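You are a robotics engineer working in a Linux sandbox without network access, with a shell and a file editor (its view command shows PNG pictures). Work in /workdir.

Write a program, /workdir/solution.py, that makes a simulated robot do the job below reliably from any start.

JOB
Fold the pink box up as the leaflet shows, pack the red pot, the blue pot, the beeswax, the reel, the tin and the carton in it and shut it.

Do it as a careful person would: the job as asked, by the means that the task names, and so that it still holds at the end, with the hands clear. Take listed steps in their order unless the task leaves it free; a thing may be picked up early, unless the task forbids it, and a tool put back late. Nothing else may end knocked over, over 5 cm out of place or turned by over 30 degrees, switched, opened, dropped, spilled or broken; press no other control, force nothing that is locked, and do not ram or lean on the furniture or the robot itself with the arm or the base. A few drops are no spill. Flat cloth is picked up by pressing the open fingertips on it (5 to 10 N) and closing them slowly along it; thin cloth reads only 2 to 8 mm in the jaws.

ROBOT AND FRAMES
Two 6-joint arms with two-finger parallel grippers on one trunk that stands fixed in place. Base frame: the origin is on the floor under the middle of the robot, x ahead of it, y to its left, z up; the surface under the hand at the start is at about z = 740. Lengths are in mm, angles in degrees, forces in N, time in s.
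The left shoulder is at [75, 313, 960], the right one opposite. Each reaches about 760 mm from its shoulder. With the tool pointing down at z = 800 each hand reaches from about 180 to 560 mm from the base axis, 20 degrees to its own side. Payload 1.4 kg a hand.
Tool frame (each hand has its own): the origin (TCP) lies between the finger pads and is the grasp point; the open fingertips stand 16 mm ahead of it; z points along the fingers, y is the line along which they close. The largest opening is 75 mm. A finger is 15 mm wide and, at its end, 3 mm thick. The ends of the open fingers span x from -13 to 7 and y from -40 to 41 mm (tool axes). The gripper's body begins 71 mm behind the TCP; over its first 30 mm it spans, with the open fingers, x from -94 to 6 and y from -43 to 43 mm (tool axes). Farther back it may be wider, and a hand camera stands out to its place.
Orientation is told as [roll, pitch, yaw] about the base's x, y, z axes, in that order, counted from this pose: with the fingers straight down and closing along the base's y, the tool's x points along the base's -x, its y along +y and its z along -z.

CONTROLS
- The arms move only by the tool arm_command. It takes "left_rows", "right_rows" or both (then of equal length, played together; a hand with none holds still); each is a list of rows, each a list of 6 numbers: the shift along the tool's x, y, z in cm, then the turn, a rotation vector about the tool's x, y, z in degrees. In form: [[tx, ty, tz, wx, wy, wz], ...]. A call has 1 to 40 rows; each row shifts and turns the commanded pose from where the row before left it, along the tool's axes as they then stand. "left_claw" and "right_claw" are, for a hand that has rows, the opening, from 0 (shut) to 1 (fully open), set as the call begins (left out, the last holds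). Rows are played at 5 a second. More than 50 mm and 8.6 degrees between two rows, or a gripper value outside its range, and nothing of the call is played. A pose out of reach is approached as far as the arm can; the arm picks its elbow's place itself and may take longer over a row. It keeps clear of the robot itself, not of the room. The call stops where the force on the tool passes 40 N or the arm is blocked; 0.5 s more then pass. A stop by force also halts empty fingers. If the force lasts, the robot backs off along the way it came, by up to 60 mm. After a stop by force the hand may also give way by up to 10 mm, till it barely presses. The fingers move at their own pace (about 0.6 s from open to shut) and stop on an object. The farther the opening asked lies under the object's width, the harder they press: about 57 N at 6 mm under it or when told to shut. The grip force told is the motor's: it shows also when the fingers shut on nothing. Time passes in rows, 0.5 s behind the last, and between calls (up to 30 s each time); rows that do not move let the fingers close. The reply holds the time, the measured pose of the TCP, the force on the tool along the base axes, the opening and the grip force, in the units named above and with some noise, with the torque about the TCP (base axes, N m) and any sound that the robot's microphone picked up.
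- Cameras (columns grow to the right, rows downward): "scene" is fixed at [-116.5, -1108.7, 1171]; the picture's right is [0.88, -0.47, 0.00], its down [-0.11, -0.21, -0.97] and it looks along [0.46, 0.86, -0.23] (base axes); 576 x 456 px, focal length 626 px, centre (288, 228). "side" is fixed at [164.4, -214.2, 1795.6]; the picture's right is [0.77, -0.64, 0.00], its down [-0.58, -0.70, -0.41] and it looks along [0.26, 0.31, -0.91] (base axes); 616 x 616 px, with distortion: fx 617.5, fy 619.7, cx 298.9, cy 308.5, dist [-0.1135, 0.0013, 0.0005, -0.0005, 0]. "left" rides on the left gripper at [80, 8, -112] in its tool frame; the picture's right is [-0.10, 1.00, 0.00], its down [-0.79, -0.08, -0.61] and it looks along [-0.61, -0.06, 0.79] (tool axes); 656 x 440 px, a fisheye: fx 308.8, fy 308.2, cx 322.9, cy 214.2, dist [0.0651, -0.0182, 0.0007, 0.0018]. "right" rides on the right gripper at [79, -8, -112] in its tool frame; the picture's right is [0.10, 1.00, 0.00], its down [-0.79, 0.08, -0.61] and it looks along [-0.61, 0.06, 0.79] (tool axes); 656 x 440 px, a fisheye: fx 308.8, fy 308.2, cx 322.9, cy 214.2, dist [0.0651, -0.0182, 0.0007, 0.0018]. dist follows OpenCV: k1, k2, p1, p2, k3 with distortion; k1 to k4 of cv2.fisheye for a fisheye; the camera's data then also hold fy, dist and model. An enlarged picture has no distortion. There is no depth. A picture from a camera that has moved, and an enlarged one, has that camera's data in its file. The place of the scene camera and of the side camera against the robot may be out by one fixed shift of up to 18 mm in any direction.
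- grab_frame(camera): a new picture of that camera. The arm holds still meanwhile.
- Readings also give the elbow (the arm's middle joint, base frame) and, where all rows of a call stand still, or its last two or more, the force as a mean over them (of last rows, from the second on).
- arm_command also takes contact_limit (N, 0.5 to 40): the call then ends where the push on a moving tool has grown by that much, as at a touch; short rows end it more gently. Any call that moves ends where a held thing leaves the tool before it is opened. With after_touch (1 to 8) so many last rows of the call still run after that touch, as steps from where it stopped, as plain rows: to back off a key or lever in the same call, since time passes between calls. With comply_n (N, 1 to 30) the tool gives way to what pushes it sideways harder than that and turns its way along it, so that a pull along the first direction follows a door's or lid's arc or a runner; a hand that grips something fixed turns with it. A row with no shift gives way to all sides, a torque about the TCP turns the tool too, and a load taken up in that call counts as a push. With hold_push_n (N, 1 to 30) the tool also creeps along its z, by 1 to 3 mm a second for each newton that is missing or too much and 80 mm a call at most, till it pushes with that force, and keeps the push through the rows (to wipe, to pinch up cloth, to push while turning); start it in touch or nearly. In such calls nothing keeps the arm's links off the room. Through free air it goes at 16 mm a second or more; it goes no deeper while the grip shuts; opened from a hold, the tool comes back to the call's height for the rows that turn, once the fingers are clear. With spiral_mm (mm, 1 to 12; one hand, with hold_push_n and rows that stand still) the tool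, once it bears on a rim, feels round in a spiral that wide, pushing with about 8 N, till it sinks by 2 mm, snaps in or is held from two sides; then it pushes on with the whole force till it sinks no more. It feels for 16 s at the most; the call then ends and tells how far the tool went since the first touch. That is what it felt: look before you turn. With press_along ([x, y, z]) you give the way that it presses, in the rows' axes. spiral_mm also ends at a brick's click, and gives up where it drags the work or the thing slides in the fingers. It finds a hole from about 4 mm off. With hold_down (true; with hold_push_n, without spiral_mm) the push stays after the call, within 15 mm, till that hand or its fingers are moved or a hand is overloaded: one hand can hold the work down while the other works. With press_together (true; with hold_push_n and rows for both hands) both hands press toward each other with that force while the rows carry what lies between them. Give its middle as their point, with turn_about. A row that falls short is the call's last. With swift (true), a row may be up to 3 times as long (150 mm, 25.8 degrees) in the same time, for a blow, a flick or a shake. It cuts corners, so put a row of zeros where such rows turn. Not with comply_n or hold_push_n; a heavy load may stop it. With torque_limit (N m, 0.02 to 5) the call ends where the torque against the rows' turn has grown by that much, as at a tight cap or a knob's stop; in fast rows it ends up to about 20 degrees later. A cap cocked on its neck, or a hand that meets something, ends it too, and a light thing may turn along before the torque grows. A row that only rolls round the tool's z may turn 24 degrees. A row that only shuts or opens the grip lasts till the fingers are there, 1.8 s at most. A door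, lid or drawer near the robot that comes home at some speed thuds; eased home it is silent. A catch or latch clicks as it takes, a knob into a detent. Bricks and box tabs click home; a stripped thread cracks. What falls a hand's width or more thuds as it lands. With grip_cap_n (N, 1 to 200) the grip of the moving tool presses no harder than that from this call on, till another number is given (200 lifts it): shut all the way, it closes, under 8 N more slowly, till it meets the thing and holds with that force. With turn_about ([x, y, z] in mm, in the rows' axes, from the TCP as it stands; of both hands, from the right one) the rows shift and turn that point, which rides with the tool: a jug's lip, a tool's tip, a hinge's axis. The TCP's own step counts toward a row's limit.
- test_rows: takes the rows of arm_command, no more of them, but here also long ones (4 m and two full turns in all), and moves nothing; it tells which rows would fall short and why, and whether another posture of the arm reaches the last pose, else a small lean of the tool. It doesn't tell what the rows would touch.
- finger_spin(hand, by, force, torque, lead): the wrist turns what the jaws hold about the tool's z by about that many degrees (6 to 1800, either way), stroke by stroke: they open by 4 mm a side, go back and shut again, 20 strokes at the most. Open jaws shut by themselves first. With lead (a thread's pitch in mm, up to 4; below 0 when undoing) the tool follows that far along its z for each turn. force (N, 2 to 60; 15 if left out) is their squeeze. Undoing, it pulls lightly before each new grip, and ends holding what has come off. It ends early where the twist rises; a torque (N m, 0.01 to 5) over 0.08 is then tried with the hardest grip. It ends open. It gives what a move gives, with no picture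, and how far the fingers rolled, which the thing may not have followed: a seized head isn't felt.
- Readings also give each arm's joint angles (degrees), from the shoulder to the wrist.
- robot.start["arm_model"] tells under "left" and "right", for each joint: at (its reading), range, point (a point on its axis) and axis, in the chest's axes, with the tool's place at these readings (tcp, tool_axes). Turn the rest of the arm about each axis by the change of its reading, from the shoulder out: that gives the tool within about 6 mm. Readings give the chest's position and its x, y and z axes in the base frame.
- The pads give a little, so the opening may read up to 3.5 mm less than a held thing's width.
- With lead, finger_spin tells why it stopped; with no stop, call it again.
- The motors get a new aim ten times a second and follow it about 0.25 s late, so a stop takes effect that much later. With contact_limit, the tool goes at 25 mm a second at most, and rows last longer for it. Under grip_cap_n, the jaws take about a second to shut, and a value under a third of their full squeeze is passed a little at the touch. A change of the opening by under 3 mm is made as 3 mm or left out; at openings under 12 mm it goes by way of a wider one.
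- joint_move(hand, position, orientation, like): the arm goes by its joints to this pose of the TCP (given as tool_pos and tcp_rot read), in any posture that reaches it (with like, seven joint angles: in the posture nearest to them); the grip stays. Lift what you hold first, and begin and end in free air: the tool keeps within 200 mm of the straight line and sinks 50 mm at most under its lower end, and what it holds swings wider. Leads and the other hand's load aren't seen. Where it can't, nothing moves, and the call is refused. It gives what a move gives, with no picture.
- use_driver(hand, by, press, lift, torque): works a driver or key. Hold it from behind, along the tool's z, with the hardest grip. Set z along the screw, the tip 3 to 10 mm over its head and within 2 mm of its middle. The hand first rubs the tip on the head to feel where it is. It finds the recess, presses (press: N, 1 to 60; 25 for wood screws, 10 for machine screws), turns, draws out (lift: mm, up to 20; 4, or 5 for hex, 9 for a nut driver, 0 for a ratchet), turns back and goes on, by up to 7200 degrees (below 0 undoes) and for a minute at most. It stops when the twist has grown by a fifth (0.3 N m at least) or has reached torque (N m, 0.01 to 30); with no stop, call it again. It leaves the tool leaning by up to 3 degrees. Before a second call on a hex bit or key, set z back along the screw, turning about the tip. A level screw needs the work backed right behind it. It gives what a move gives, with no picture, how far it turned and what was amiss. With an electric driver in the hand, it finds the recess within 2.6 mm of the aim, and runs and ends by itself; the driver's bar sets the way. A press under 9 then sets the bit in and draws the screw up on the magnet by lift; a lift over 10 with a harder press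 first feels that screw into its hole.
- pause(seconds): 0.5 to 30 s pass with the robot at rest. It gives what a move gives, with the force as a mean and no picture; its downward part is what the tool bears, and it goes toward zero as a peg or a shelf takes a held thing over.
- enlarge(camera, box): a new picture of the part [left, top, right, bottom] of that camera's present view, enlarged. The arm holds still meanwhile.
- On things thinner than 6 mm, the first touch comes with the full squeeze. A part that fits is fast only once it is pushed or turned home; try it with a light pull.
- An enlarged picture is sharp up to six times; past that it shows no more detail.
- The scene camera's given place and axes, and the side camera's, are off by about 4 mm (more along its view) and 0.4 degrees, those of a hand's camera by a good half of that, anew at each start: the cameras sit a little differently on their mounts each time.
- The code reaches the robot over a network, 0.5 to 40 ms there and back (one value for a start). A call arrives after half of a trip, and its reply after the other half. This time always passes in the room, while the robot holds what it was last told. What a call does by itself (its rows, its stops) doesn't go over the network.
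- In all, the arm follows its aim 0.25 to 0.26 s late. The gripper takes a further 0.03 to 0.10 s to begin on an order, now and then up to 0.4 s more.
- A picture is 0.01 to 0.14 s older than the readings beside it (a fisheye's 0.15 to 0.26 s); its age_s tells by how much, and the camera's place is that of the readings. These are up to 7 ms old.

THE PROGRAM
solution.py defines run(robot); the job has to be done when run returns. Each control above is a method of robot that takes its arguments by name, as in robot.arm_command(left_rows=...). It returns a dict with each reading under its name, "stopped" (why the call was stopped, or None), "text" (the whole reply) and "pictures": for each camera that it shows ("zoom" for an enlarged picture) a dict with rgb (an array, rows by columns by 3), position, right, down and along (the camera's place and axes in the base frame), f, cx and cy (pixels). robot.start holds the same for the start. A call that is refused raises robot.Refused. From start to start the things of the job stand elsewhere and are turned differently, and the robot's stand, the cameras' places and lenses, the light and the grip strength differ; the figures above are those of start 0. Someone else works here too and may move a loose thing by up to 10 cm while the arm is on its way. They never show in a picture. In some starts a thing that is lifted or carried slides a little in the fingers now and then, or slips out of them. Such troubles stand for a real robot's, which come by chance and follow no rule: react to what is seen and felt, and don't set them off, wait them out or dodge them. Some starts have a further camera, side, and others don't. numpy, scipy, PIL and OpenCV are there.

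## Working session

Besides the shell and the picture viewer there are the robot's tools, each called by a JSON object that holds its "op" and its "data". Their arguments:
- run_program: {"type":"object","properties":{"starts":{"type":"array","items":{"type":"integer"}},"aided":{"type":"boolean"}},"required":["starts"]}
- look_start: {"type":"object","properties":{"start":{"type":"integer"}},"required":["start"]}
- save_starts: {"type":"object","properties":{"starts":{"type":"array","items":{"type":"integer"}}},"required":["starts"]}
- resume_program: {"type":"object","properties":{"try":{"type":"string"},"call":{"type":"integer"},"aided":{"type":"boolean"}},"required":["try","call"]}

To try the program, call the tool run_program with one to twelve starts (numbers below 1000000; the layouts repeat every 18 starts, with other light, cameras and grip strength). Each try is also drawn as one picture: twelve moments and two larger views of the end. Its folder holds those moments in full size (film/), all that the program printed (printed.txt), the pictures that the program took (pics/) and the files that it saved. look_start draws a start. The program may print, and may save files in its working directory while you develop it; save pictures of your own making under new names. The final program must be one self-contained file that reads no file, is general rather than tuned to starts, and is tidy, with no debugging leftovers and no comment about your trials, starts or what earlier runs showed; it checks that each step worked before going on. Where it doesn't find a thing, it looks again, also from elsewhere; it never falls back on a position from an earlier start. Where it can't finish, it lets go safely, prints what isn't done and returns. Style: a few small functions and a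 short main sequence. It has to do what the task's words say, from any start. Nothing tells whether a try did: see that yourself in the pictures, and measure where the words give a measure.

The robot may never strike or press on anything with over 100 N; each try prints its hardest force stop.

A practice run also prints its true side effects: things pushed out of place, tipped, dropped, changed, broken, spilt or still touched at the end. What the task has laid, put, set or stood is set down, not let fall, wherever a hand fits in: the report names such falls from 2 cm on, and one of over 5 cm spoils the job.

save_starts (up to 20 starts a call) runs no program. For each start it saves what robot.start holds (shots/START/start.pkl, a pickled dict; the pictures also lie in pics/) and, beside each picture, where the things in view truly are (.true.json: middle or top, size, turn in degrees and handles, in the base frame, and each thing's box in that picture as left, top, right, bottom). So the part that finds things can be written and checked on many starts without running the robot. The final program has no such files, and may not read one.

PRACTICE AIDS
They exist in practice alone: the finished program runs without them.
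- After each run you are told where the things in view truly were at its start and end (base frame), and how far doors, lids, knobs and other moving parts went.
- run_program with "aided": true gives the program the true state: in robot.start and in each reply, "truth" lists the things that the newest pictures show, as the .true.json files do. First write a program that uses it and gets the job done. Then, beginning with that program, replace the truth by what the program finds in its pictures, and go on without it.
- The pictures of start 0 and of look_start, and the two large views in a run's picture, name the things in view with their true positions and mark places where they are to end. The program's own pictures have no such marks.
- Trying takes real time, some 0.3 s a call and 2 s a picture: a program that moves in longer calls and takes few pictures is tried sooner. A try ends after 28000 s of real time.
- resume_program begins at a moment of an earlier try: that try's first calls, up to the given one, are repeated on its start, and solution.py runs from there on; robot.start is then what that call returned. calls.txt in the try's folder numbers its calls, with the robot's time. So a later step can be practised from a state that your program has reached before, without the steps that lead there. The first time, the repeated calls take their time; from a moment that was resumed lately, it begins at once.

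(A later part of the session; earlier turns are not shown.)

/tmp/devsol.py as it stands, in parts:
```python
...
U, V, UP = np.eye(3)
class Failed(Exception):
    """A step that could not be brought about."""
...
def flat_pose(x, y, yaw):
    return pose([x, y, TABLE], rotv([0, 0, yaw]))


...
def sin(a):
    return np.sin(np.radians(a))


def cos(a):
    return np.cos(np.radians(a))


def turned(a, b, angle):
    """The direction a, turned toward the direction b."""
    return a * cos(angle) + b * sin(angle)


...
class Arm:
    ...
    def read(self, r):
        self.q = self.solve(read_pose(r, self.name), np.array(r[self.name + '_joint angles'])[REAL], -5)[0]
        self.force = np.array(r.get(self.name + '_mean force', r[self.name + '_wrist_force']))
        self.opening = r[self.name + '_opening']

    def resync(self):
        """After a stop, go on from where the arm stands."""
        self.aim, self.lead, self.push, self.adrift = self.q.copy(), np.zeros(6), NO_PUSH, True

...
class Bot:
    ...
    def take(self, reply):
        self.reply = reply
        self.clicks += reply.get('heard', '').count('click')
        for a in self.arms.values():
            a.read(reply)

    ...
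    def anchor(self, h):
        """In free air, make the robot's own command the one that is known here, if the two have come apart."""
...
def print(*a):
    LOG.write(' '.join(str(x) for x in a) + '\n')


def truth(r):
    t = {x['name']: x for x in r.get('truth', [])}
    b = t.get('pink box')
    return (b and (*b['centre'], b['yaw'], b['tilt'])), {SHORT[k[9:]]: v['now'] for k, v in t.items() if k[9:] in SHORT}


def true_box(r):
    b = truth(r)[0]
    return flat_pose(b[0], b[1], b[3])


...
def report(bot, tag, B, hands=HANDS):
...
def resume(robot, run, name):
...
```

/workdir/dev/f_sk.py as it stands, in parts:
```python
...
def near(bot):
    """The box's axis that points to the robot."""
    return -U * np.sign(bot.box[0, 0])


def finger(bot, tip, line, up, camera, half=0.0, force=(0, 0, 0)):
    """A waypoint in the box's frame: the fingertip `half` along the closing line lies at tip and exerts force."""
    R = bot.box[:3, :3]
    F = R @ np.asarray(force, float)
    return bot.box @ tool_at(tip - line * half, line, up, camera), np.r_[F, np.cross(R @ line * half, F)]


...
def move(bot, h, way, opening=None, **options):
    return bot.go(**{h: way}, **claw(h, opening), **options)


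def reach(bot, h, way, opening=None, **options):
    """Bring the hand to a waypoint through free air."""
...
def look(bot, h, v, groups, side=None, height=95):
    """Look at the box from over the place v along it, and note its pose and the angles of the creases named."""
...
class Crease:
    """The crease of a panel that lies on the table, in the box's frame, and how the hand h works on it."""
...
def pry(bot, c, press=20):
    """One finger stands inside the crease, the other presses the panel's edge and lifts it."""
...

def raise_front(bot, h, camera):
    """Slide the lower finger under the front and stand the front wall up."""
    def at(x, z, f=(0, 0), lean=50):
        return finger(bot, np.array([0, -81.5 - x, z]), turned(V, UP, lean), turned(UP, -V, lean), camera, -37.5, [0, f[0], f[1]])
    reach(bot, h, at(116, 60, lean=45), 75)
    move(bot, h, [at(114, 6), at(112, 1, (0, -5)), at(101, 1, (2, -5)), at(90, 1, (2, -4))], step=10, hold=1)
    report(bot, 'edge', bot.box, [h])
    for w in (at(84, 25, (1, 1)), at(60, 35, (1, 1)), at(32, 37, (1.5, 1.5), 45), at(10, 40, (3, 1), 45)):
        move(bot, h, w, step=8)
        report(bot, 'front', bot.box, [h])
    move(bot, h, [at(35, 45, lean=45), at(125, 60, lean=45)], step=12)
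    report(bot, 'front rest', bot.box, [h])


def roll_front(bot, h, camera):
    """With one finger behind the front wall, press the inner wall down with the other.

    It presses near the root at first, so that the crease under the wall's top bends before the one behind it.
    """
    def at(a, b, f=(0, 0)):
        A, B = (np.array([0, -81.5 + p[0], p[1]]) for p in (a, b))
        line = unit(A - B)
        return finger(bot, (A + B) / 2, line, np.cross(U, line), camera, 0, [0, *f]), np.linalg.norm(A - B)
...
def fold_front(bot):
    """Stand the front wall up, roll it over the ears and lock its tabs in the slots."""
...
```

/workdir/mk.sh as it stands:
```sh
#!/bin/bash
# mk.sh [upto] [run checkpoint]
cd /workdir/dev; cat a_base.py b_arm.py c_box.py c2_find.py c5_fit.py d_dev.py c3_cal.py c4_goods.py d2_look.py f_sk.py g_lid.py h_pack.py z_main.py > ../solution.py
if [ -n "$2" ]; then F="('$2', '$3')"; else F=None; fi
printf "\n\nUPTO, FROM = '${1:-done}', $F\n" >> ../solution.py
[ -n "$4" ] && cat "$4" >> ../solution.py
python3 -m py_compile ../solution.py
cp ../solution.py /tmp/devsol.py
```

{"op": "resume_program", "data": {"try": "122_start145", "call": 329, "aided": true}}

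```text
start 145: the program ran to its end; ended at 689 s after 32 calls; force stops 0; side effects: none; picture: runs/129_start145/film.png
truly, at the start (base frame, mm): pink box middle [385.0, -34.0, 741.0], turned -15.0 degrees; red pot middle [639.0, 81.0, 751.0], turned -147.0 degrees; pink box inside top [386.0, -32.0, 743.0], turned -15.0 degrees; blue pot middle [632.0, -15.0, 751.0], turned 95.0 degrees; beeswax middle [605.0, -109.0, 749.0], turned 114.0 degrees; reel middle [597.0, 172.0, 750.0], turned -11.0 degrees; tin middle [530.0, -170.0, 749.0], turned 162.0 degrees; carton middle [640.0, -225.0, 750.0], turned 173.0 degrees; pink box left back ear middle [316.0, 94.0, 741.0], turned to 0.0 degrees (shut 90.0, open 0.0); pink box left lid wing middle [352.0, 192.0, 741.0], turned to 0.0 degrees (shut 90.0, open 0.0); pink box back wall middle [413.0, 68.0, 741.0], turned to -0.0 degrees (shut 90.0, open 0.0); pink box left side middle [288.0, -8.0, 741.0], turned to -0.0 degrees (shut 90.0, open 0.0); pink box left front ear middle [260.0, -111.0, 741.0], turned to -0.0 degrees (shut 90.0, open 0.0); pink box wall top middle [351.0, -162.0, 741.0], turned to -0.0 degrees (shut 90.0, open 0.0); pink box inner wall middle [344.0, -188.0, 741.0], turned to 0.0 degrees (shut 90.0, open 0.0); pink box front wall middle [358.0, -136.0, 741.0], turned to -0.0 degrees (shut 90.0, open 0.0)
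truly, at the end (base frame, mm): pink box middle [374.0, -39.0, 741.0], turned -4.0 degrees; red pot middle [639.0, 81.0, 751.0], turned -147.0 degrees; pink box inside top [375.0, -37.0, 743.0], turned -4.0 degrees; blue pot middle [632.0, -15.0, 751.0], turned 95.0 degrees; beeswax middle [605.0, -109.0, 749.0], turned 114.0 degrees; reel middle [597.0, 172.0, 750.0], turned -11.0 degrees; tin middle [516.0, -213.0, 749.0], turned 158.0 degrees; carton middle [640.0, -225.0, 750.0], turned 173.0 degrees; pink box lid flap middle [395.0, 262.0, 742.0], turned to 0.2 degrees (shut 90.0, open 0.0); pink box left lid wing middle [298.0, 176.0, 742.0], turned to 0.2 degrees (shut 90.0, open 0.0); teal peg bar middle [436.0, -578.0, 753.0], turned -87.0 degrees; pink box lid middle [388.0, 167.0, 742.0], turned to -0.2 degrees (shut 90.0, open 0.0); pink box wall top middle [369.0, -117.0, 790.0], turned to 90.3 degrees (shut 90.0, open 0.0); pink box left front ear middle [322.0, -114.0, 766.0], turned to 89.6 degrees (shut 90.0, open 0.0); purple t-shirt middle [447.0, 619.0, 765.0], its own corners (two of the hem, then the upper outer ends) [[380.0, 617.0, 742.0], [446.0, 594.0, 767.0], [424.0, 699.0, 741.0], [426.0, 541.0, 741.0]], the middle of its top edge [517.0, 691.0, 741.0], 20% lying open; pink box front wall middle [369.0, -121.0, 766.0], turned to 89.4 degrees (shut 90.0, open 0.0)
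truly, parts that move: pink box left back ear turns from 90 (shut) to 0 (open) degrees: 0 at the start, 0 to 91.8 on the way, 91.7 at the end; pink box left lid wing turns from 90 (shut) to 0 (open) degrees: 0 at the start, 0 to 0.2 on the way, 0.2 at the end; pink box back wall turns from 90 (shut) to 0 (open) degrees: -0 at the start, -0 to 1.7 on the way, 0.2 at the end; pink box left side turns from 90 (shut) to 0 (open) degrees: -0 at the start, -0 to 90.1 on the way, 89.2 at the end; pink box left front ear turns from 90 (shut) to 0 (open) degrees: -0 at the start, -0 to 94.6 on the way, 89.6 at the end; pink box wall top turns from 90 (shut) to 0 (open) degrees: -0 at the start, -0 to 97.1 on the way, 90.3 at the end; pink box inner wall turns from 90 (shut) to 0 (open) degrees: 0 at the start, 0 to 105.7 on the way, 88.8 at the end; pink box front wall turns from 90 (shut) to 0 (open) degrees: -0 at the start, -0 to 90.7 on the way, 89.4 at the end
```

```bash
cd /workdir; cut -c1-190 runs/129_start145/log.txt | sed 's/fear[+-]=[0-9.]* //g; s/\[37., -3., 74., -.\]//'
```

```text
((375.0, -38.0, 741.0, -4.0, 0), {'bear-': 91.8, 'inner': 17.8, 'back': 0.3, 'side-': 86.8, 'bear+': 91.0, 'top': 1.4, 'front': 35.9, 'fear-': 92.0})
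   look 1 t=628 wrong=0.025 (377,-43,-5) (375,-38,741,-4,0) front=35.6/36 roll=18.7/19
CHECKPOINT raised 323 t=628
up 27 r (-1,-124,48) d(-1,-0,-1) e(0,1,-0) F(-3,3,1) o54.8 g0 |  bear+=90.9 front=67.8 inner=18.4 top=2.1
up 34 r (-1,-95,53) d(-1,2,1) e(4,-0,3) F(-2,2,0) o54.8 g0 |  front=89.8 inner=19.5 top=3.0
up 45 r (-2,-90,49) d(-2,1,0) e(4,-3,3) F(-2,3,-4) o54.8 g0 |  front=90.6 inner=27.5 top=8.0
up 70 r (-2,-85,42) d(-2,1,-1) e(12,2,1) F(2,3,-10) o55.1 g3 |  front=90.6 inner=40.2 top=18.6
up 95 r (-2,-80,34) d(-2,2,-1) e(10,4,-1) F(-0,1,-8) o55.1 g2 |  front=90.6 inner=40.7 top=46.9
roll 108 w=42 r (-2,-72,31) d(-2,-3,-4) e(4,6,-2) F(2,1,-5) o41.5 g1 |  front=90.7 inner=38.6 top=71.3
roll 120 w=41 r (-1,-70,29) d(-1,-3,-1) e(-2,1,0) F(1,0,-3) o41.5 g1 |  front=90.6 inner=40.1 top=78.7
roll 135 w=35 r (-1,-69,20) d(-1,-1,-5) e(0,2,1) F(2,0,-5) o35.7 g0 |  front=89.3 inner=41.3 side-=90.1 top=97.1
roll 150 w=27 r (-1,-71,13) d(-1,-1,-7) e(-4,2,-1) F(2,1,-3) o24.9 g2 |  front=88.8 inner=60.2 top=97.1
low r (-2,-71,13) d(-2,2,-3) e(5,5,-0) F(2,2,-2) o23.2 g13 |  front=88.7 inner=63.0 top=96.2
squeeze r (-2,-79,20) d(-2,-1,-10) e(-2,4,-0) F(-2,-3,8) o8.7 g42 |  front=89.8 inner=105.7 top=74.6
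eased r (-1,-79,20) d(-1,-1,-10) e(-3,4,-0) F(-2,-2,8) o9.3 g8 |  front=89.8 inner=105.6 top=74.6
stroke r (-0,-80,3) d(-0,-1,-9) e(-3,-3,1) F(1,-0,-15) o9.3 g8 |  front=89.6 inner=97.4 top=83.1 heard: click, click
open r (-1,-77,10) d(-1,-3,-4) e(-4,4,-3) F(2,2,-1) o30.2 g0 |  front=89.4 inner=96.6 top=82.5
seated r (-4,-77,48) d(-4,-2,0) e(-6,5,2) F(-2,-1,-28) o60.3 g0 |  front=89.6 inner=88.9 top=90.3
   look 2 t=678 wrong=0.028 (377,-43,-5) (374,-39,741,-4,0) front=88.6/89 roll=180.9/179
```

```bash
cd /workdir; cat > xp/re145b.py <<'E'


def run(robot):
    global hold
    bot = resume(robot, '123_start145', 'raised')
    bot.take(robot.start)
    bot.watch = ('front', 'top', 'inner')
    bot.box = bot.delta @ true_box(robot.start) if truth(robot.start)[0] else flat_pose(392, -35, 2)
    print(truth(robot.start))
    f, b = bot.arms[bot.front], bot.arms[bot.back]
    f.resync()
    bot.anchor(bot.front)
    b.aim, b.lead, b.push = b.q.copy(), np.zeros(6), bot.held[1]
    bot.angles.update(front=0.0, roll=10.0)
    hold = lambda *a, **k: None
    for roll in (35, 40):
        look(bot, bot.front, -120, ['front roll'], near(bot))
        pry(bot, Crease('roll', bot.front, (0, -129.5), -V, 53.2, near(bot), roll), 18)
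    n, plain = [0], look
    def counted(*a, **k):
        n[0] += 1
        if n[0] > 4:
            raise Failed('enough')
        return plain(*a, **k)
    globals()['look'] = counted
    try:
        fold_front(bot)
    except Failed as e:
        print('FAILED', e)
E
./mk.sh done 123_start145 raised /workdir/xp/re145b.py
cat > lg.sh <<'E'
#!/bin/bash
cut -c1-200 runs/$1*/log.txt | sed 's/fear[+-]=[89][0-9.]* //g; s/\[3[0-9]*, -*[0-9]*, 74., -*[0-9]*\]//; s/ e([-0-9,]*)//'
E
chmod +x lg.sh
```

```text
(no output)
```

{"op": "resume_program", "data": {"try": "122_start145", "call": 319, "aided": true}}

```text
start 145: the program ran to its end; ended at 734 s after 71 calls; force stops 1, the hardest at 46 N; side effects: kit box is still touched; kit box right back ear is still touched; picture: runs/130_start145/film.png
truly, at the start (base frame, mm): pink box middle [385.0, -34.0, 741.0], turned -15.0 degrees; red pot middle [639.0, 81.0, 751.0], turned -147.0 degrees; pink box inside top [386.0, -32.0, 743.0], turned -15.0 degrees; blue pot middle [632.0, -15.0, 751.0], turned 95.0 degrees; beeswax middle [605.0, -109.0, 749.0], turned 114.0 degrees; reel middle [597.0, 172.0, 750.0], turned -11.0 degrees; tin middle [530.0, -170.0, 749.0], turned 162.0 degrees; carton middle [640.0, -225.0, 750.0], turned 173.0 degrees; pink box left back ear middle [316.0, 94.0, 741.0], turned to 0.0 degrees (shut 90.0, open 0.0); pink box left lid wing middle [352.0, 192.0, 741.0], turned to 0.0 degrees (shut 90.0, open 0.0); pink box back wall middle [413.0, 68.0, 741.0], turned to -0.0 degrees (shut 90.0, open 0.0); pink box left side middle [288.0, -8.0, 741.0], turned to -0.0 degrees (shut 90.0, open 0.0); pink box left front ear middle [260.0, -111.0, 741.0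], turned to -0.0 degrees (shut 90.0, open 0.0); pink box wall top middle [351.0, -162.0, 741.0], turned to -0.0 degrees (shut 90.0, open 0.0); pink box inner wall middle [344.0, -188.0, 741.0], turned to 0.0 degrees (shut 90.0, open 0.0); pink box front wall middle [358.0, -136.0, 741.0], turned to -0.0 degrees (shut 90.0, open 0.0)
truly, at the end (base frame, mm): pink box middle [374.0, -39.0, 741.0], turned -4.0 degrees; red pot middle [639.0, 81.0, 751.0], turned -147.0 degrees; pink box inside top [374.0, -38.0, 743.0], turned -4.0 degrees; blue pot middle [632.0, -15.0, 751.0], turned 95.0 degrees; beeswax middle [605.0, -109.0, 749.0], turned 114.0 degrees; reel middle [597.0, 172.0, 750.0], turned -11.0 degrees; tin middle [516.0, -213.0, 749.0], turned 158.0 degrees; carton middle [640.0, -225.0, 750.0], turned 173.0 degrees; pink box left back ear middle [329.0, 41.0, 767.0], turned to 91.7 degrees (shut 90.0, open 0.0); pink box back wall middle [382.0, 66.0, 741.0], turned to 0.2 degrees (shut 90.0, open 0.0); pink box left side middle [297.0, -34.0, 766.0], turned to 86.7 degrees (shut 90.0, open 0.0); pink box right back ear middle [430.0, 37.0, 766.0], turned to 85.9 degrees (shut 90.0, open 0.0); pink box inner wall middle [364.0, -186.0, 763.0], turned to 63.7 degrees (shut 90.0, open 0.0); pink box right side middle [451.0, -45.0, 766.0], turned to 88.2 degrees (shut 90.0, open 0.0); pink box wall top middle [365.0, -172.0, 742.0], turned to -0.0 degrees (shut 90.0, open 0.0); pink box front wall middle [367.0, -145.0, 742.0], turned to -0.0 degrees (shut 90.0, open 0.0)
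truly, parts that move: pink box left back ear turns from 90 (shut) to 0 (open) degrees: 0 at the start, 0 to 91.8 on the way, 91.7 at the end; pink box left lid wing turns from 90 (shut) to 0 (open) degrees: 0 at the start, 0 to 0 on the way, 0 at the end; pink box back wall turns from 90 (shut) to 0 (open) degrees: -0 at the start, -0 to 0.3 on the way, 0.2 at the end; pink box left side turns from 90 (shut) to 0 (open) degrees: -0 at the start, -0 to 86.8 on the way, 86.7 at the end; pink box left front ear turns from 90 (shut) to 0 (open) degrees: -0 at the start, -0 to 92 on the way, 91.9 at the end; pink box wall top turns from 90 (shut) to 0 (open) degrees: -0 at the start, -1.7 to 11.5 on the way, -0 at the end; pink box inner wall turns from 90 (shut) to 0 (open) degrees: 0 at the start, 0 to 115.8 on the way, 63.7 at the end; pink box front wall turns from 90 (shut) to 0 (open) degrees: -0 at the start, -0.3 to 11.4 on the way, -0 at the end
```

```bash
cd /workdir; ./lg.sh 130
```

```text
((374.0, -38.0, 741.0, -4.0, 0), {'bear-': 91.8, 'back': 0.2, 'side-': 86.8, 'bear+': 91.2, 'fear-': 92.0, 'side+': 86.8, 'fear+': 91.9, 'inner': 17.2})
   look 1 t=609 wrong=0.017 (377,-42,-4) (374,-38,741,-4,0) front=0.6/nan roll=14.7/nan
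landed r (-2,-156,2) d(-2,-1,2) F(0,-1,-10) o71.6 g0 |  bear+=91.2 front=-0.0 inner=17.1 top=-0.1
closed r (-3,-156,1) d(-3,-7,1) F(1,5,-11) o60.9 g2 |  front=-0.1 inner=17.1 top=0.1
pry r (-3,-154,1) d(-3,-5,-1) F(1,1,-19) o53.1 g12 |  front=-0.1 inner=17.1 top=0.5
rolled 12 r (-2,-151,8) d(-2,-7,-0) F(1,2,-20) o51.0 g9 |  front=-0.2 inner=31.1 top=5.5
rolled 23 r (-3,-151,12) d(-3,-9,-1) F(2,2,-19) o44.1 g12 |  front=-0.3 inner=43.6 top=6.1
rolled 35 r (-4,-149,18) d(-4,-12,3) F(2,5,-20) o35.1 g10 |  front=-0.2 inner=57.9 top=5.7
   look 2 t=632 wrong=0.018 (376,-41,-4) (374,-39,741,-4,0) front=1.0/-0 roll=25.2/28
landed r (-2,-152,2) d(-2,-0,2) F(2,-1,-10) o70.8 g0 |  front=-0.0 inner=27.3 top=0.6
closed r (-3,-153,1) d(-3,-7,1) F(1,4,-11) o59.7 g0 |  front=-0.1 inner=27.3 top=0.6
pry r (-3,-151,0) d(-3,-6,-1) F(-0,3,-20) o53.4 g12 |  front=-0.1 inner=27.4 top=0.6
rolled 13 r (-3,-149,9) d(-3,-8,-0) F(1,1,-18) o46.4 g7 |  front=-0.2 inner=48.6 top=3.3
rolled 27 r (-3,-148,12) d(-3,-12,-1) F(1,3,-20) o38.9 g8 |  front=-0.2 inner=64.0 top=2.3
   stop:  [('right hand out of reach, approached as far as the arm can', 'row 4 (row 4: the arm would meet the other arm; short by 4.0 mm and 1.0 degrees)')]
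rolled 40 r (-3,-147,17) d(0,0,0) F(2,5,-20) o30.2 g11 |  front=-0.2 inner=74.8 top=2.8
   stop: stopped in row 2 (right hand): the force on the tool passed its limit  []
   anchor right 12.5 3.7 True
   look 3 t=660 wrong=0.016 (375,-42,-4) (374,-39,741,-4,0) front=1.1/1 roll=35.3/37
edge r (2,-155,30) d(2,-7,0) F(-1,4,-5) o74.5 g0 |  bear+=87.9 front=0.7 inner=36.0 top=1.3
front r (-2,-138,56) d(-2,3,3) F(-2,1,2) o74.8 g0 |  front=4.8 inner=37.3 top=1.4
front r (-1,-120,66) d(-1,-2,3) F(-1,4,0) o74.8 g0 |  front=5.1 inner=66.8 top=7.7
front r (-0,-92,64) d(-0,-5,0) F(1,4,0) o74.8 g1 |  front=11.4 inner=105.2 top=11.5
front r (2,-58,73) d(2,7,6) F(0,1,1) o74.8 g0 |  front=0.2 inner=62.0
front rest r (-3,-180,85) d(-3,0,-1) F(3,-1,0) o74.8 g0 |  inner=60.0 side+=88.3 top=-0.2
   look 4 t=679 wrong=0.022 (376,-42,-4) (374,-39,741,-4,0) front=-1.7/0 roll=59.6/60
edge r (2,-157,30) d(2,-10,0) F(-1,7,-6) o74.5 g0 |  front=0.2 inner=60.0 top=-0.2
front r (-4,-138,57) d(-4,4,3) F(-1,1,2) o74.8 g0 |  front=0.2 inner=60.0 top=-0.2
front r (-0,-116,68) d(-0,2,4) F(-2,2,1) o74.8 g0 |  front=3.3 inner=82.2 top=3.5
front r (-1,-88,65) d(-1,-1,2) F(2,2,-0) o74.8 g1 |  front=7.8 inner=114.0 top=7.8
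front r (2,-57,72) d(2,8,6) F(0,0,1) o74.8 g0 |  front=-0.0 inner=62.1
front rest r (-1,-180,84) d(-1,0,-3) F(4,-1,-0) o74.8 g0 |  front=-0.0 inner=61.5 top=-0.1
   look 5 t=698 wrong=0.023 (376,-42,-4) (374,-39,741,-4,0) front=-2.0/-0 roll=61.4/61
edge r (1,-156,30) d(1,-9,0) F(-1,7,-5) o74.5 g0 |  front=-0.0 inner=61.5 top=-0.1
front r (-5,-138,56) d(-5,4,2) F(-0,-1,2) o74.8 g0 |  front=-0.0 inner=61.5 top=-0.1
front r (-1,-116,67) d(-1,2,3) F(-3,2,1) o74.8 g0 |  front=3.0 inner=82.2 top=3.2
front r (-2,-87,66) d(-2,-0,3) F(-2,3,2) o74.8 g1 |  front=7.6 inner=114.1 top=7.7
front r (2,-56,75) d(2,9,8) F(0,0,1) o74.8 g0 |  front=-0.0 inner=62.8
front rest r (-1,-180,85) d(-1,-0,-1) F(3,-1,-0) o74.8 g0 |  inner=62.5 top=-0.1
   look 6 t=718 wrong=0.022 (376,-42,-5) (374,-39,741,-4,0) front=-2.4/-0 roll=62.7/62
edge r (2,-157,30) d(2,-10,0) F(-2,8,-7) o74.5 g0 |  front=-0.0 inner=62.4 top=-0.1
front r (-6,-137,55) d(-6,4,1) F(-2,1,3) o74.8 g0 |  front=-0.0 inner=62.4 top=-0.1
front r (-2,-115,66) d(-2,2,2) F(-2,2,1) o74.8 g0 |  front=3.2 inner=82.8 top=3.3
front r (-3,-87,65) d(-3,-0,1) F(2,3,1) o74.8 g1 |  front=7.6 inner=115.8 top=7.8
front r (3,-56,73) d(3,9,6) F(-2,0,1) o74.8 g0 |  front=-0.0 inner=63.8
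front rest r (-2,-179,84) d(-2,1,-3) F(-0,-1,-1) o74.8 g0 |  front=-0.0 inner=63.7 top=-0.0
FAILED enough
```

```bash
cd /workdir; python3 - <<'E'
p='dev/f_sk.py'; s=open(p).read()
a=s.index('def raise_front('); b=s.index('def roll_front(')
s=s[:a]+'''def raise_front(bot, h, camera):
    """Slide the lower finger under the front, as far as it gapes, and stand the front wall up."""
    def at(x, z, f=(0, 0), lean=50):
        return finger(bot, np.array([0, -81.5 - x, z]), turned(V, UP, lean), turned(UP, -V, lean), camera, -37.5, [0, f[0], f[1]])
    deep = np.interp(bot.angles['front'] + bot.angles['roll'], (11, 35), (90, 64))
    reach(bot, h, at(116, 60, lean=45), 75)
    move(bot, h, [at(114, 6), at(112, 1, (0, -5)), at(101, 1, (2, -5)), at(deep, 1, (2, -4))], step=10, hold=1)
    report(bot, 'edge', bot.box, [h])
    for r, angle, f, lean in ((deep - 2, 17, (1, 1), 50), (0.5 * deep + 24, 30, (1, 1), 50), (49, 49, (1.5, 1.5), 45), (41, 76, (3, 1), 45)):
        move(bot, h, at(r * cos(angle), r * sin(angle), f, lean), step=8)
        report(bot, 'front', bot.box, [h])
    move(bot, h, [at(35, 45, lean=45), at(125, 60, lean=45)], step=12)
    report(bot, 'front rest', bot.box, [h])


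'''+s[b:]
open(p,'w').write(s)
E
./mk.sh done 123_start145 raised /workdir/xp/re145b.py
```

```text
(no output)
```

{"op": "resume_program", "data": {"try": "122_start145", "call": 319, "aided": true}}

```text
start 145: the program ran to its end; ended at 747 s after 78 calls; force stops 5, the hardest at 43 N; side effects: kit box is still touched; kit box right back ear is still touched; picture: runs/131_start145/film.png
truly, at the start (base frame, mm): pink box middle [385.0, -34.0, 741.0], turned -15.0 degrees; red pot middle [639.0, 81.0, 751.0], turned -147.0 degrees; pink box inside top [386.0, -32.0, 743.0], turned -15.0 degrees; blue pot middle [632.0, -15.0, 751.0], turned 95.0 degrees; beeswax middle [605.0, -109.0, 749.0], turned 114.0 degrees; reel middle [597.0, 172.0, 750.0], turned -11.0 degrees; tin middle [530.0, -170.0, 749.0], turned 162.0 degrees; carton middle [640.0, -225.0, 750.0], turned 173.0 degrees; pink box left back ear middle [316.0, 94.0, 741.0], turned to 0.0 degrees (shut 90.0, open 0.0); pink box left lid wing middle [352.0, 192.0, 741.0], turned to 0.0 degrees (shut 90.0, open 0.0); pink box back wall middle [413.0, 68.0, 741.0], turned to -0.0 degrees (shut 90.0, open 0.0); pink box left side middle [288.0, -8.0, 741.0], turned to -0.0 degrees (shut 90.0, open 0.0); pink box left front ear middle [260.0, -111.0, 741.0], turned to -0.0 degrees (shut 90.0, open 0.0); pink box wall top middle [351.0, -162.0, 741.0], turned to -0.0 degrees (shut 90.0, open 0.0); pink box inner wall middle [344.0, -188.0, 741.0], turned to 0.0 degrees (shut 90.0, open 0.0); pink box front wall middle [358.0, -136.0, 741.0], turned to -0.0 degrees (shut 90.0, open 0.0)
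truly, at the end (base frame, mm): pink box middle [374.0, -42.0, 741.0], turned -4.0 degrees; red pot middle [639.0, 81.0, 751.0], turned -147.0 degrees; pink box inside top [374.0, -40.0, 743.0], turned -4.0 degrees; blue pot middle [632.0, -15.0, 751.0], turned 95.0 degrees; beeswax middle [605.0, -109.0, 749.0], turned 114.0 degrees; reel middle [597.0, 172.0, 750.0], turned -11.0 degrees; tin middle [516.0, -213.0, 749.0], turned 158.0 degrees; carton middle [640.0, -225.0, 750.0], turned 173.0 degrees; pink box left back ear middle [328.0, 39.0, 767.0], turned to 91.5 degrees (shut 90.0, open 0.0); pink box back wall middle [381.0, 64.0, 741.0], turned to 0.1 degrees (shut 90.0, open 0.0); pink box left side middle [297.0, -37.0, 766.0], turned to 86.7 degrees (shut 90.0, open 0.0); pink box inner wall middle [366.0, -169.0, 793.0], turned to 63.9 degrees (shut 90.0, open 0.0); pink box right back ear middle [430.0, 38.0, 766.0], turned to 80.2 degrees (shut 90.0, open 0.0); pink box wall top middle [366.0, -168.0, 767.0], turned to 1.5 degrees (shut 90.0, open 0.0); pink box right side middle [451.0, -47.0, 766.0], turned to 88.9 degrees (shut 90.0, open 0.0); pink box front wall middle [368.0, -144.0, 753.0], turned to 29.7 degrees (shut 90.0, open 0.0)
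truly, parts that move: pink box left back ear turns from 90 (shut) to 0 (open) degrees: 0 at the start, 0 to 91.8 on the way, 91.5 at the end; pink box left lid wing turns from 90 (shut) to 0 (open) degrees: 0 at the start, 0 to 0 on the way, 0 at the end; pink box back wall turns from 90 (shut) to 0 (open) degrees: -0 at the start, -0 to 0.3 on the way, 0.1 at the end; pink box left side turns from 90 (shut) to 0 (open) degrees: -0 at the start, -0 to 86.8 on the way, 86.7 at the end; pink box left front ear turns from 90 (shut) to 0 (open) degrees: -0 at the start, -0 to 92 on the way, 91.7 at the end; pink box wall top turns from 90 (shut) to 0 (open) degrees: -0 at the start, -1.7 to 11.8 on the way, 1.5 at the end; pink box inner wall turns from 90 (shut) to 0 (open) degrees: 0 at the start, 0 to 124.3 on the way, 63.9 at the end; pink box front wall turns from 90 (shut) to 0 (open) degrees: -0 at the start, -0.2 to 65.5 on the way, 29.7 at the end
```

```bash
cd /workdir; ./lg.sh 131
```

```text
((374.0, -38.0, 741.0, -4.0, 0), {'bear-': 91.8, 'back': 0.2, 'side-': 86.8, 'bear+': 91.2, 'fear-': 92.0, 'side+': 86.8, 'fear+': 91.9, 'inner': 17.2})
   look 1 t=609 wrong=0.017 (377,-42,-4) (374,-38,741,-4,0) front=0.6/nan roll=14.7/nan
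landed r (-2,-156,2) d(-2,-1,2) F(-2,-2,-11) o71.6 g0 |  bear+=91.2 front=-0.0 inner=17.1 top=-0.1
closed r (-3,-156,1) d(-3,-7,1) F(2,5,-11) o60.9 g2 |  front=-0.1 inner=17.1 top=0.1
pry r (-3,-154,1) d(-3,-6,-1) F(1,1,-19) o52.5 g12 |  front=-0.1 inner=17.1 top=0.5
rolled 12 r (-2,-154,8) d(-2,-10,0) F(1,2,-19) o46.4 g8 |  front=-0.2 inner=31.8 top=4.9
rolled 23 r (-3,-150,12) d(-3,-11,0) F(1,2,-19) o44.9 g8 |  front=-0.2 inner=44.8 top=5.2
rolled 35 r (-3,-149,18) d(-3,-12,3) F(3,7,-19) o35.1 g10 |  front=-0.2 inner=57.6 top=6.2
   look 2 t=632 wrong=0.018 (376,-41,-4) (374,-39,741,-4,0) front=0.6/-0 roll=24.8/28
landed r (-2,-152,2) d(-2,-0,2) F(3,-2,-10) o70.8 g0 |  front=-0.0 inner=26.8 top=0.7
closed r (-3,-152,1) d(-3,-6,1) F(2,3,-11) o60.6 g4 |  front=-0.1 inner=26.8 top=0.7
pry r (-3,-151,1) d(-3,-5,-1) F(0,1,-20) o55.4 g9 |  front=-0.1 inner=26.8 top=0.7
rolled 13 r (-2,-150,8) d(-2,-7,-1) F(-1,0,-20) o45.8 g8 |  front=-0.2 inner=47.7 top=3.2
rolled 27 r (-3,-151,12) d(-3,-14,-1) F(2,5,-20) o36.8 g12 |  front=-0.2 inner=63.2 top=1.1
   stop:  [('right hand out of reach, approached as far as the arm can', 'row 4 (row 4: the arm would meet the other arm; short by 4.0 mm and 1.0 degrees)')]
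rolled 40 r (-3,-147,16) d(0,0,0) F(2,5,-20) o30.4 g9 |  front=-0.2 inner=73.9 top=2.7
   stop: stopped in row 2 (right hand): the force on the tool passed its limit  []
   anchor right 11.8 3.4 True
   look 3 t=660 wrong=0.017 (376,-43,-4) (375,-40,741,-4,0) front=0.2/0 roll=36.7/38
   stop: stopped in row 17 (right hand): the force on the tool passed its limit []
edge r (7,-147,30) d(0,-1,0) F(0,1,1) o75.1 g0 |  bear+=88.5 front=0.4 inner=36.5 top=1.1
front r (1,-122,46) d(1,-5,-0) F(-3,3,1) o75.1 g0 |  front=5.8 inner=43.0 top=3.1
front r (2,-116,53) d(2,-10,-4) F(-3,6,1) o75.1 g0 |  front=10.2 inner=54.9 top=6.5
front r (2,-102,60) d(2,-15,-3) F(0,7,1) o75.1 g0 |  front=19.5 inner=73.5 top=11.8
front r (2,-66,72) d(2,-1,6) F(1,2,-0) o75.1 g0 |  front=24.3 inner=121.1
front rest r (-1,-180,86) d(-1,-0,-1) F(2,-1,1) o75.1 g0 |  front=7.5 inner=60.7 side+=88.6 top=1.4
   look 4 t=683 wrong=0.019 (375,-43,-4) (375,-40,741,-4,0) front=4.9/8 roll=63.1/62
   stop: stopped in row 15 (right hand): the force on the tool passed its limit []
edge r (2,-158,30) d(0,-0,0) F(0,0,0) o75.1 g0 |  bear+=85.8 front=7.6 inner=60.6 top=1.4
front r (-0,-118,51) d(-0,-1,4) F(-2,2,2) o75.1 g0 |  front=9.0 inner=62.1 top=1.6
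front r (-0,-110,58) d(-0,-5,1) F(-2,4,2) o75.1 g0 |  front=17.9 inner=75.9 top=3.1
front r (1,-94,66) d(1,-7,3) F(-1,6,-0) o75.1 g0 |  front=29.1 inner=98.5 top=7.1
front r (1,-62,73) d(1,3,7) F(0,3,1) o75.1 g0 |  front=23.7 inner=124.3
front rest r (-1,-178,84) d(-1,2,-2) F(3,-1,-0) o75.1 g0 |  front=8.5 inner=54.1 top=-1.0
   look 5 t=706 wrong=0.019 (376,-43,-4) (375,-41,741,-4,0) front=7.4/8 roll=52.4/53
   stop: stopped in row 16 (right hand): the force on the tool passed its limit []
edge r (4,-153,30) d(0,-0,0) F(-1,-1,-0) o75.1 g0 |  bear+=83.0 front=8.5 inner=54.1 top=-1.0
front r (0,-117,51) d(0,-1,5) F(-2,2,1) o75.1 g0 |  front=11.4 inner=62.5 top=0.6
front r (1,-110,59) d(1,-4,2) F(-3,4,0) o75.1 g0 |  front=19.9 inner=76.0 top=2.8
front r (1,-96,65) d(1,-8,2) F(1,7,-1) o75.1 g0 |  front=30.7 inner=97.7 top=6.7
front r (2,-60,74) d(2,5,8) F(1,1,2) o75.1 g0 |  front=12.0 inner=99.1
front rest r (-1,-180,86) d(-1,-0,-0) F(2,-1,0) o75.1 g0 |  front=8.7 inner=54.2 top=-1.1
   look 6 t=729 wrong=0.025 (375,-45,-4) (374,-41,741,-4,0) front=7.4/9 roll=52.8/53
   stop: stopped in row 15 (right hand): the force on the tool passed its limit []
edge r (1,-159,30) d(0,-0,-0) F(1,-0,0) o75.1 g0 |  bear+=80.7 front=8.8 inner=54.2 top=-1.1
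front r (-0,-116,51) d(-0,1,4) F(-1,2,0) o75.1 g0 |  front=11.2 inner=65.2 top=0.8
front r (1,-109,58) d(1,-3,1) F(-2,4,1) o75.1 g0 |  front=20.9 inner=74.7 top=2.4
front r (2,-96,65) d(2,-9,1) F(1,6,-0) o75.1 g0 |  front=32.3 inner=92.9 top=6.0
front r (1,-60,84) d(1,4,18) F(2,3,-3) o74.8 g0 |  front=65.5 inner=102.6 top=7.1
front rest r (-3,-179,85) d(-3,1,-1) F(3,-1,-1) o75.1 g0 |  front=29.7 inner=63.9 top=1.5
FAILED enough
```

```bash
cd /workdir; for d in $(ls -d runs/0[89]*_start* runs/1[01]*_start*); do f=$d/log.txt; [ -f $f ] || continue; s=$(sed -n '/CHECKPOINT bears/,/CHECKPOINT tray/p' $f | grep -E '^   look|^landed|^edge|^up|^squeeze' | sed -E 's/^   look.*roll=([-0-9.]+)\/([-0-9na]+).*/[\2]/; s/^landed.*/P/; s/^edge.*/R/; s/^up.*/U/; s/^squeeze.*/s/' | tr -d '\n'); [ -n "$s" ] && echo "$(basename $d) $s"; done | awk '{print $2}' | sed -E 's/\[1[78][0-9]\]/./' | sort | uniq -c | sort -rn | head -70
```

```text
      6 [1]P[12]R[14]Us.
      5 [1]P[8]R[12]Us.
      5 [1]P[11]R[14]Us.
      5 [1]P[11]R[13]Us.
      4 [1]P[10]R[12]Us.
      3 [2]P[12]R[14]Us.
      3 [1]P[9]R[12]Us.
      3 [1]P[10]R[13]Us.
      2 [1]P[9]R[16]UUUUs.
      2 [1]P[9]R[13]Us.
      2 [1]P[9]R[11]Us.
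      2 [1]P[8]R[14]Us.
      2 [1]P[8]R[13]Us.
      2 [1]P[11]R[14]Uss.
      2 [1]P[11]R[13]Uss.
      2 [1]P[10]R[13]Uss.
      2 [1]P[10]R[11]Us.
      1 [2]P[9]R[11]Us.
      1 [2]P[11]R[14]Us.
      1 [2]P[11]R[13]Us.
      1 [1]P[9]R[16]UUUUs[114]UUUUs[94]UUUUs[88]UUUUs[94]UUUUs[87]UUUUs[93]UUUUs[93]UUUUs[93]UUUUs[93]UUUUs
      1 [1]P[9]R[14]Uss.
      1 [1]P[9]R[12]R[12]Uss.
      1 [1]P[9]R[12]R[12]Us.
      1 [1]P[8]R[15]Us.
      1 [1]P[8]R[14]R[14]Us.
      1 [1]P[8]R[13]Uss.
      1 [1]P[8]R[12]Usss.
      1 [1]P[8]R[12]Uss.
      1 [1]P[7]R[12]Usss.
      1 [1]P[7]R[12]Us.
      1 [1]P[7]P[13]R[17]R[16]UUUUs[103]UUUUs[90]UUUUs[90]UUUUs[91]UUUUs[92]R[92]UUUUs[92]UUUUs
      1 [1]P[6]R[11]R[11]Uss.
      1 [1]P[6]P[19]R[22]UUUUs[108]UUUUs[96]UUUUs[96]UUUUs[95]UUUUs[95]UUUUs
      1 [1]P[6]P[16]R[19]R[19]Us.
      1 [1]P[6]P[15]R[19]Us.
      1 [1]P[5]P[17]R[21]Us.
      1 [1]P[12]R[17]UUUUs.
      1 [1]P[12]R[13]Us.
      1 [1]P[11]R[13]Usss.
      1 [1]P[11]R[13]R[13]Us.
      1 [1]P[11]R[12]Us.
      1 [1]P[10]R[14]Uss.
      1 [1]P[10]R[14]Us.
      1 [1]P[10]R[13]R[13]Us.
      1 [1]P[10]R[11]Ussss.
      1 [1]P[10]R[11]Usss.
```

```bash
cd /workdir; python3 - <<'E'
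p='dev/f_sk.py'; s=open(p).read()
old=s[s.index("    deep = np.interp(bot.angles['front']"):s.index("    report(bot, 'edge'")]
new='''    gape = bot.angles['front'] + bot.angles['roll']
    deep = np.interp(gape, (13, 38), (90, 58))
    under = [at(112, 1, (0, -5)), at(101, 1, (2, -5)), at(90, 1, (2, -4))] if gape < 15 else [at(deep, 4, (1, 0))]
    reach(bot, h, at(116, 60, lean=45), 75)
    move(bot, h, [at(114, 6)] + under, step=10, hold=1)
'''
s=s.replace(old,new)
open(p,'w').write(s)
E
./mk.sh done 123_start145 raised /workdir/xp/re145b.py
```

```text
(no output)
```

{"op": "resume_program", "data": {"try": "122_start145", "call": 319, "aided": true}}

```text
start 145: the program ran to its end; ended at 889 s after 151 calls; force stops 1, the hardest at 46 N; side effects: kit box is still touched; kit box right back ear is still touched; picture: runs/132_start145/film.png
truly, at the start (base frame, mm): pink box middle [385.0, -34.0, 741.0], turned -15.0 degrees; red pot middle [639.0, 81.0, 751.0], turned -147.0 degrees; pink box inside top [386.0, -32.0, 743.0], turned -15.0 degrees; blue pot middle [632.0, -15.0, 751.0], turned 95.0 degrees; beeswax middle [605.0, -109.0, 749.0], turned 114.0 degrees; reel middle [597.0, 172.0, 750.0], turned -11.0 degrees; tin middle [530.0, -170.0, 749.0], turned 162.0 degrees; carton middle [640.0, -225.0, 750.0], turned 173.0 degrees; pink box left back ear middle [316.0, 94.0, 741.0], turned to 0.0 degrees (shut 90.0, open 0.0); pink box left lid wing middle [352.0, 192.0, 741.0], turned to 0.0 degrees (shut 90.0, open 0.0); pink box back wall middle [413.0, 68.0, 741.0], turned to -0.0 degrees (shut 90.0, open 0.0); pink box left side middle [288.0, -8.0, 741.0], turned to -0.0 degrees (shut 90.0, open 0.0);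 pink box left front ear middle [260.0, -111.0, 741.0], turned to -0.0 degrees (shut 90.0, open 0.0); pink box wall top middle [351.0, -162.0, 741.0], turned to -0.0 degrees (shut 90.0, open 0.0); pink box inner wall middle [344.0, -188.0, 741.0], turned to 0.0 degrees (shut 90.0, open 0.0); pink box front wall middle [358.0, -136.0, 741.0], turned to -0.0 degrees (shut 90.0, open 0.0)
truly, at the end (base frame, mm): pink box middle [378.0, -41.0, 741.0], turned -3.0 degrees; red pot middle [639.0, 81.0, 751.0], turned -147.0 degrees; pink box inside top [378.0, -39.0, 743.0], turned -3.0 degrees; blue pot middle [632.0, -15.0, 751.0], turned 95.0 degrees; beeswax middle [605.0, -109.0, 749.0], turned 114.0 degrees; reel middle [597.0, 172.0, 750.0], turned -11.0 degrees; tin middle [516.0, -213.0, 749.0], turned 158.0 degrees; carton middle [640.0, -225.0, 750.0], turned 173.0 degrees; pink box inner wall middle [373.0, -129.0, 793.0], turned to 77.1 degrees (shut 90.0, open 0.0); pink box left back ear middle [333.0, 40.0, 765.0], turned to 91.4 degrees (shut 90.0, open 0.0); pink box wall top middle [372.0, -151.0, 783.0], turned to 34.2 degrees (shut 90.0, open 0.0); pink box back wall middle [384.0, 65.0, 742.0], turned to 0.4 degrees (shut 90.0, open 0.0); pink box front wall middle [373.0, -137.0, 761.0], turned to 52.4 degrees (shut 90.0, open 0.0); pink box left side middle [302.0, -36.0, 766.0], turned to 89.8 degrees (shut 90.0, open 0.0); pink box left front ear middle [326.0, -116.0, 766.0], turned to 89.4 degrees (shut 90.0, open 0.0); pink box right back ear middle [433.0, 41.0, 765.0], turned to 76.9 degrees (shut 90.0, open 0.0)
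truly, parts that move: pink box left back ear turns from 90 (shut) to 0 (open) degrees: 0 at the start, 0 to 91.8 on the way, 91.4 at the end; pink box left lid wing turns from 90 (shut) to 0 (open) degrees: 0 at the start, 0 to 0 on the way, 0 at the end; pink box back wall turns from 90 (shut) to 0 (open) degrees: -0 at the start, -0 to 2.5 on the way, 0.4 at the end; pink box left side turns from 90 (shut) to 0 (open) degrees: -0 at the start, -0 to 90.3 on the way, 89.8 at the end; pink box left front ear turns from 90 (shut) to 0 (open) degrees: -0 at the start, -0 to 92 on the way, 89.4 at the end; pink box wall top turns from 90 (shut) to 0 (open) degrees: -0 at the start, -1.7 to 60.3 on the way, 34.2 at the end; pink box inner wall turns from 90 (shut) to 0 (open) degrees: 0 at the start, 0 to 133.9 on the way, 77.1 at the end; pink box front wall turns from 90 (shut) to 0 (open) degrees: -0 at the start, -0.3 to 90.7 on the way, 52.4 at the end
```

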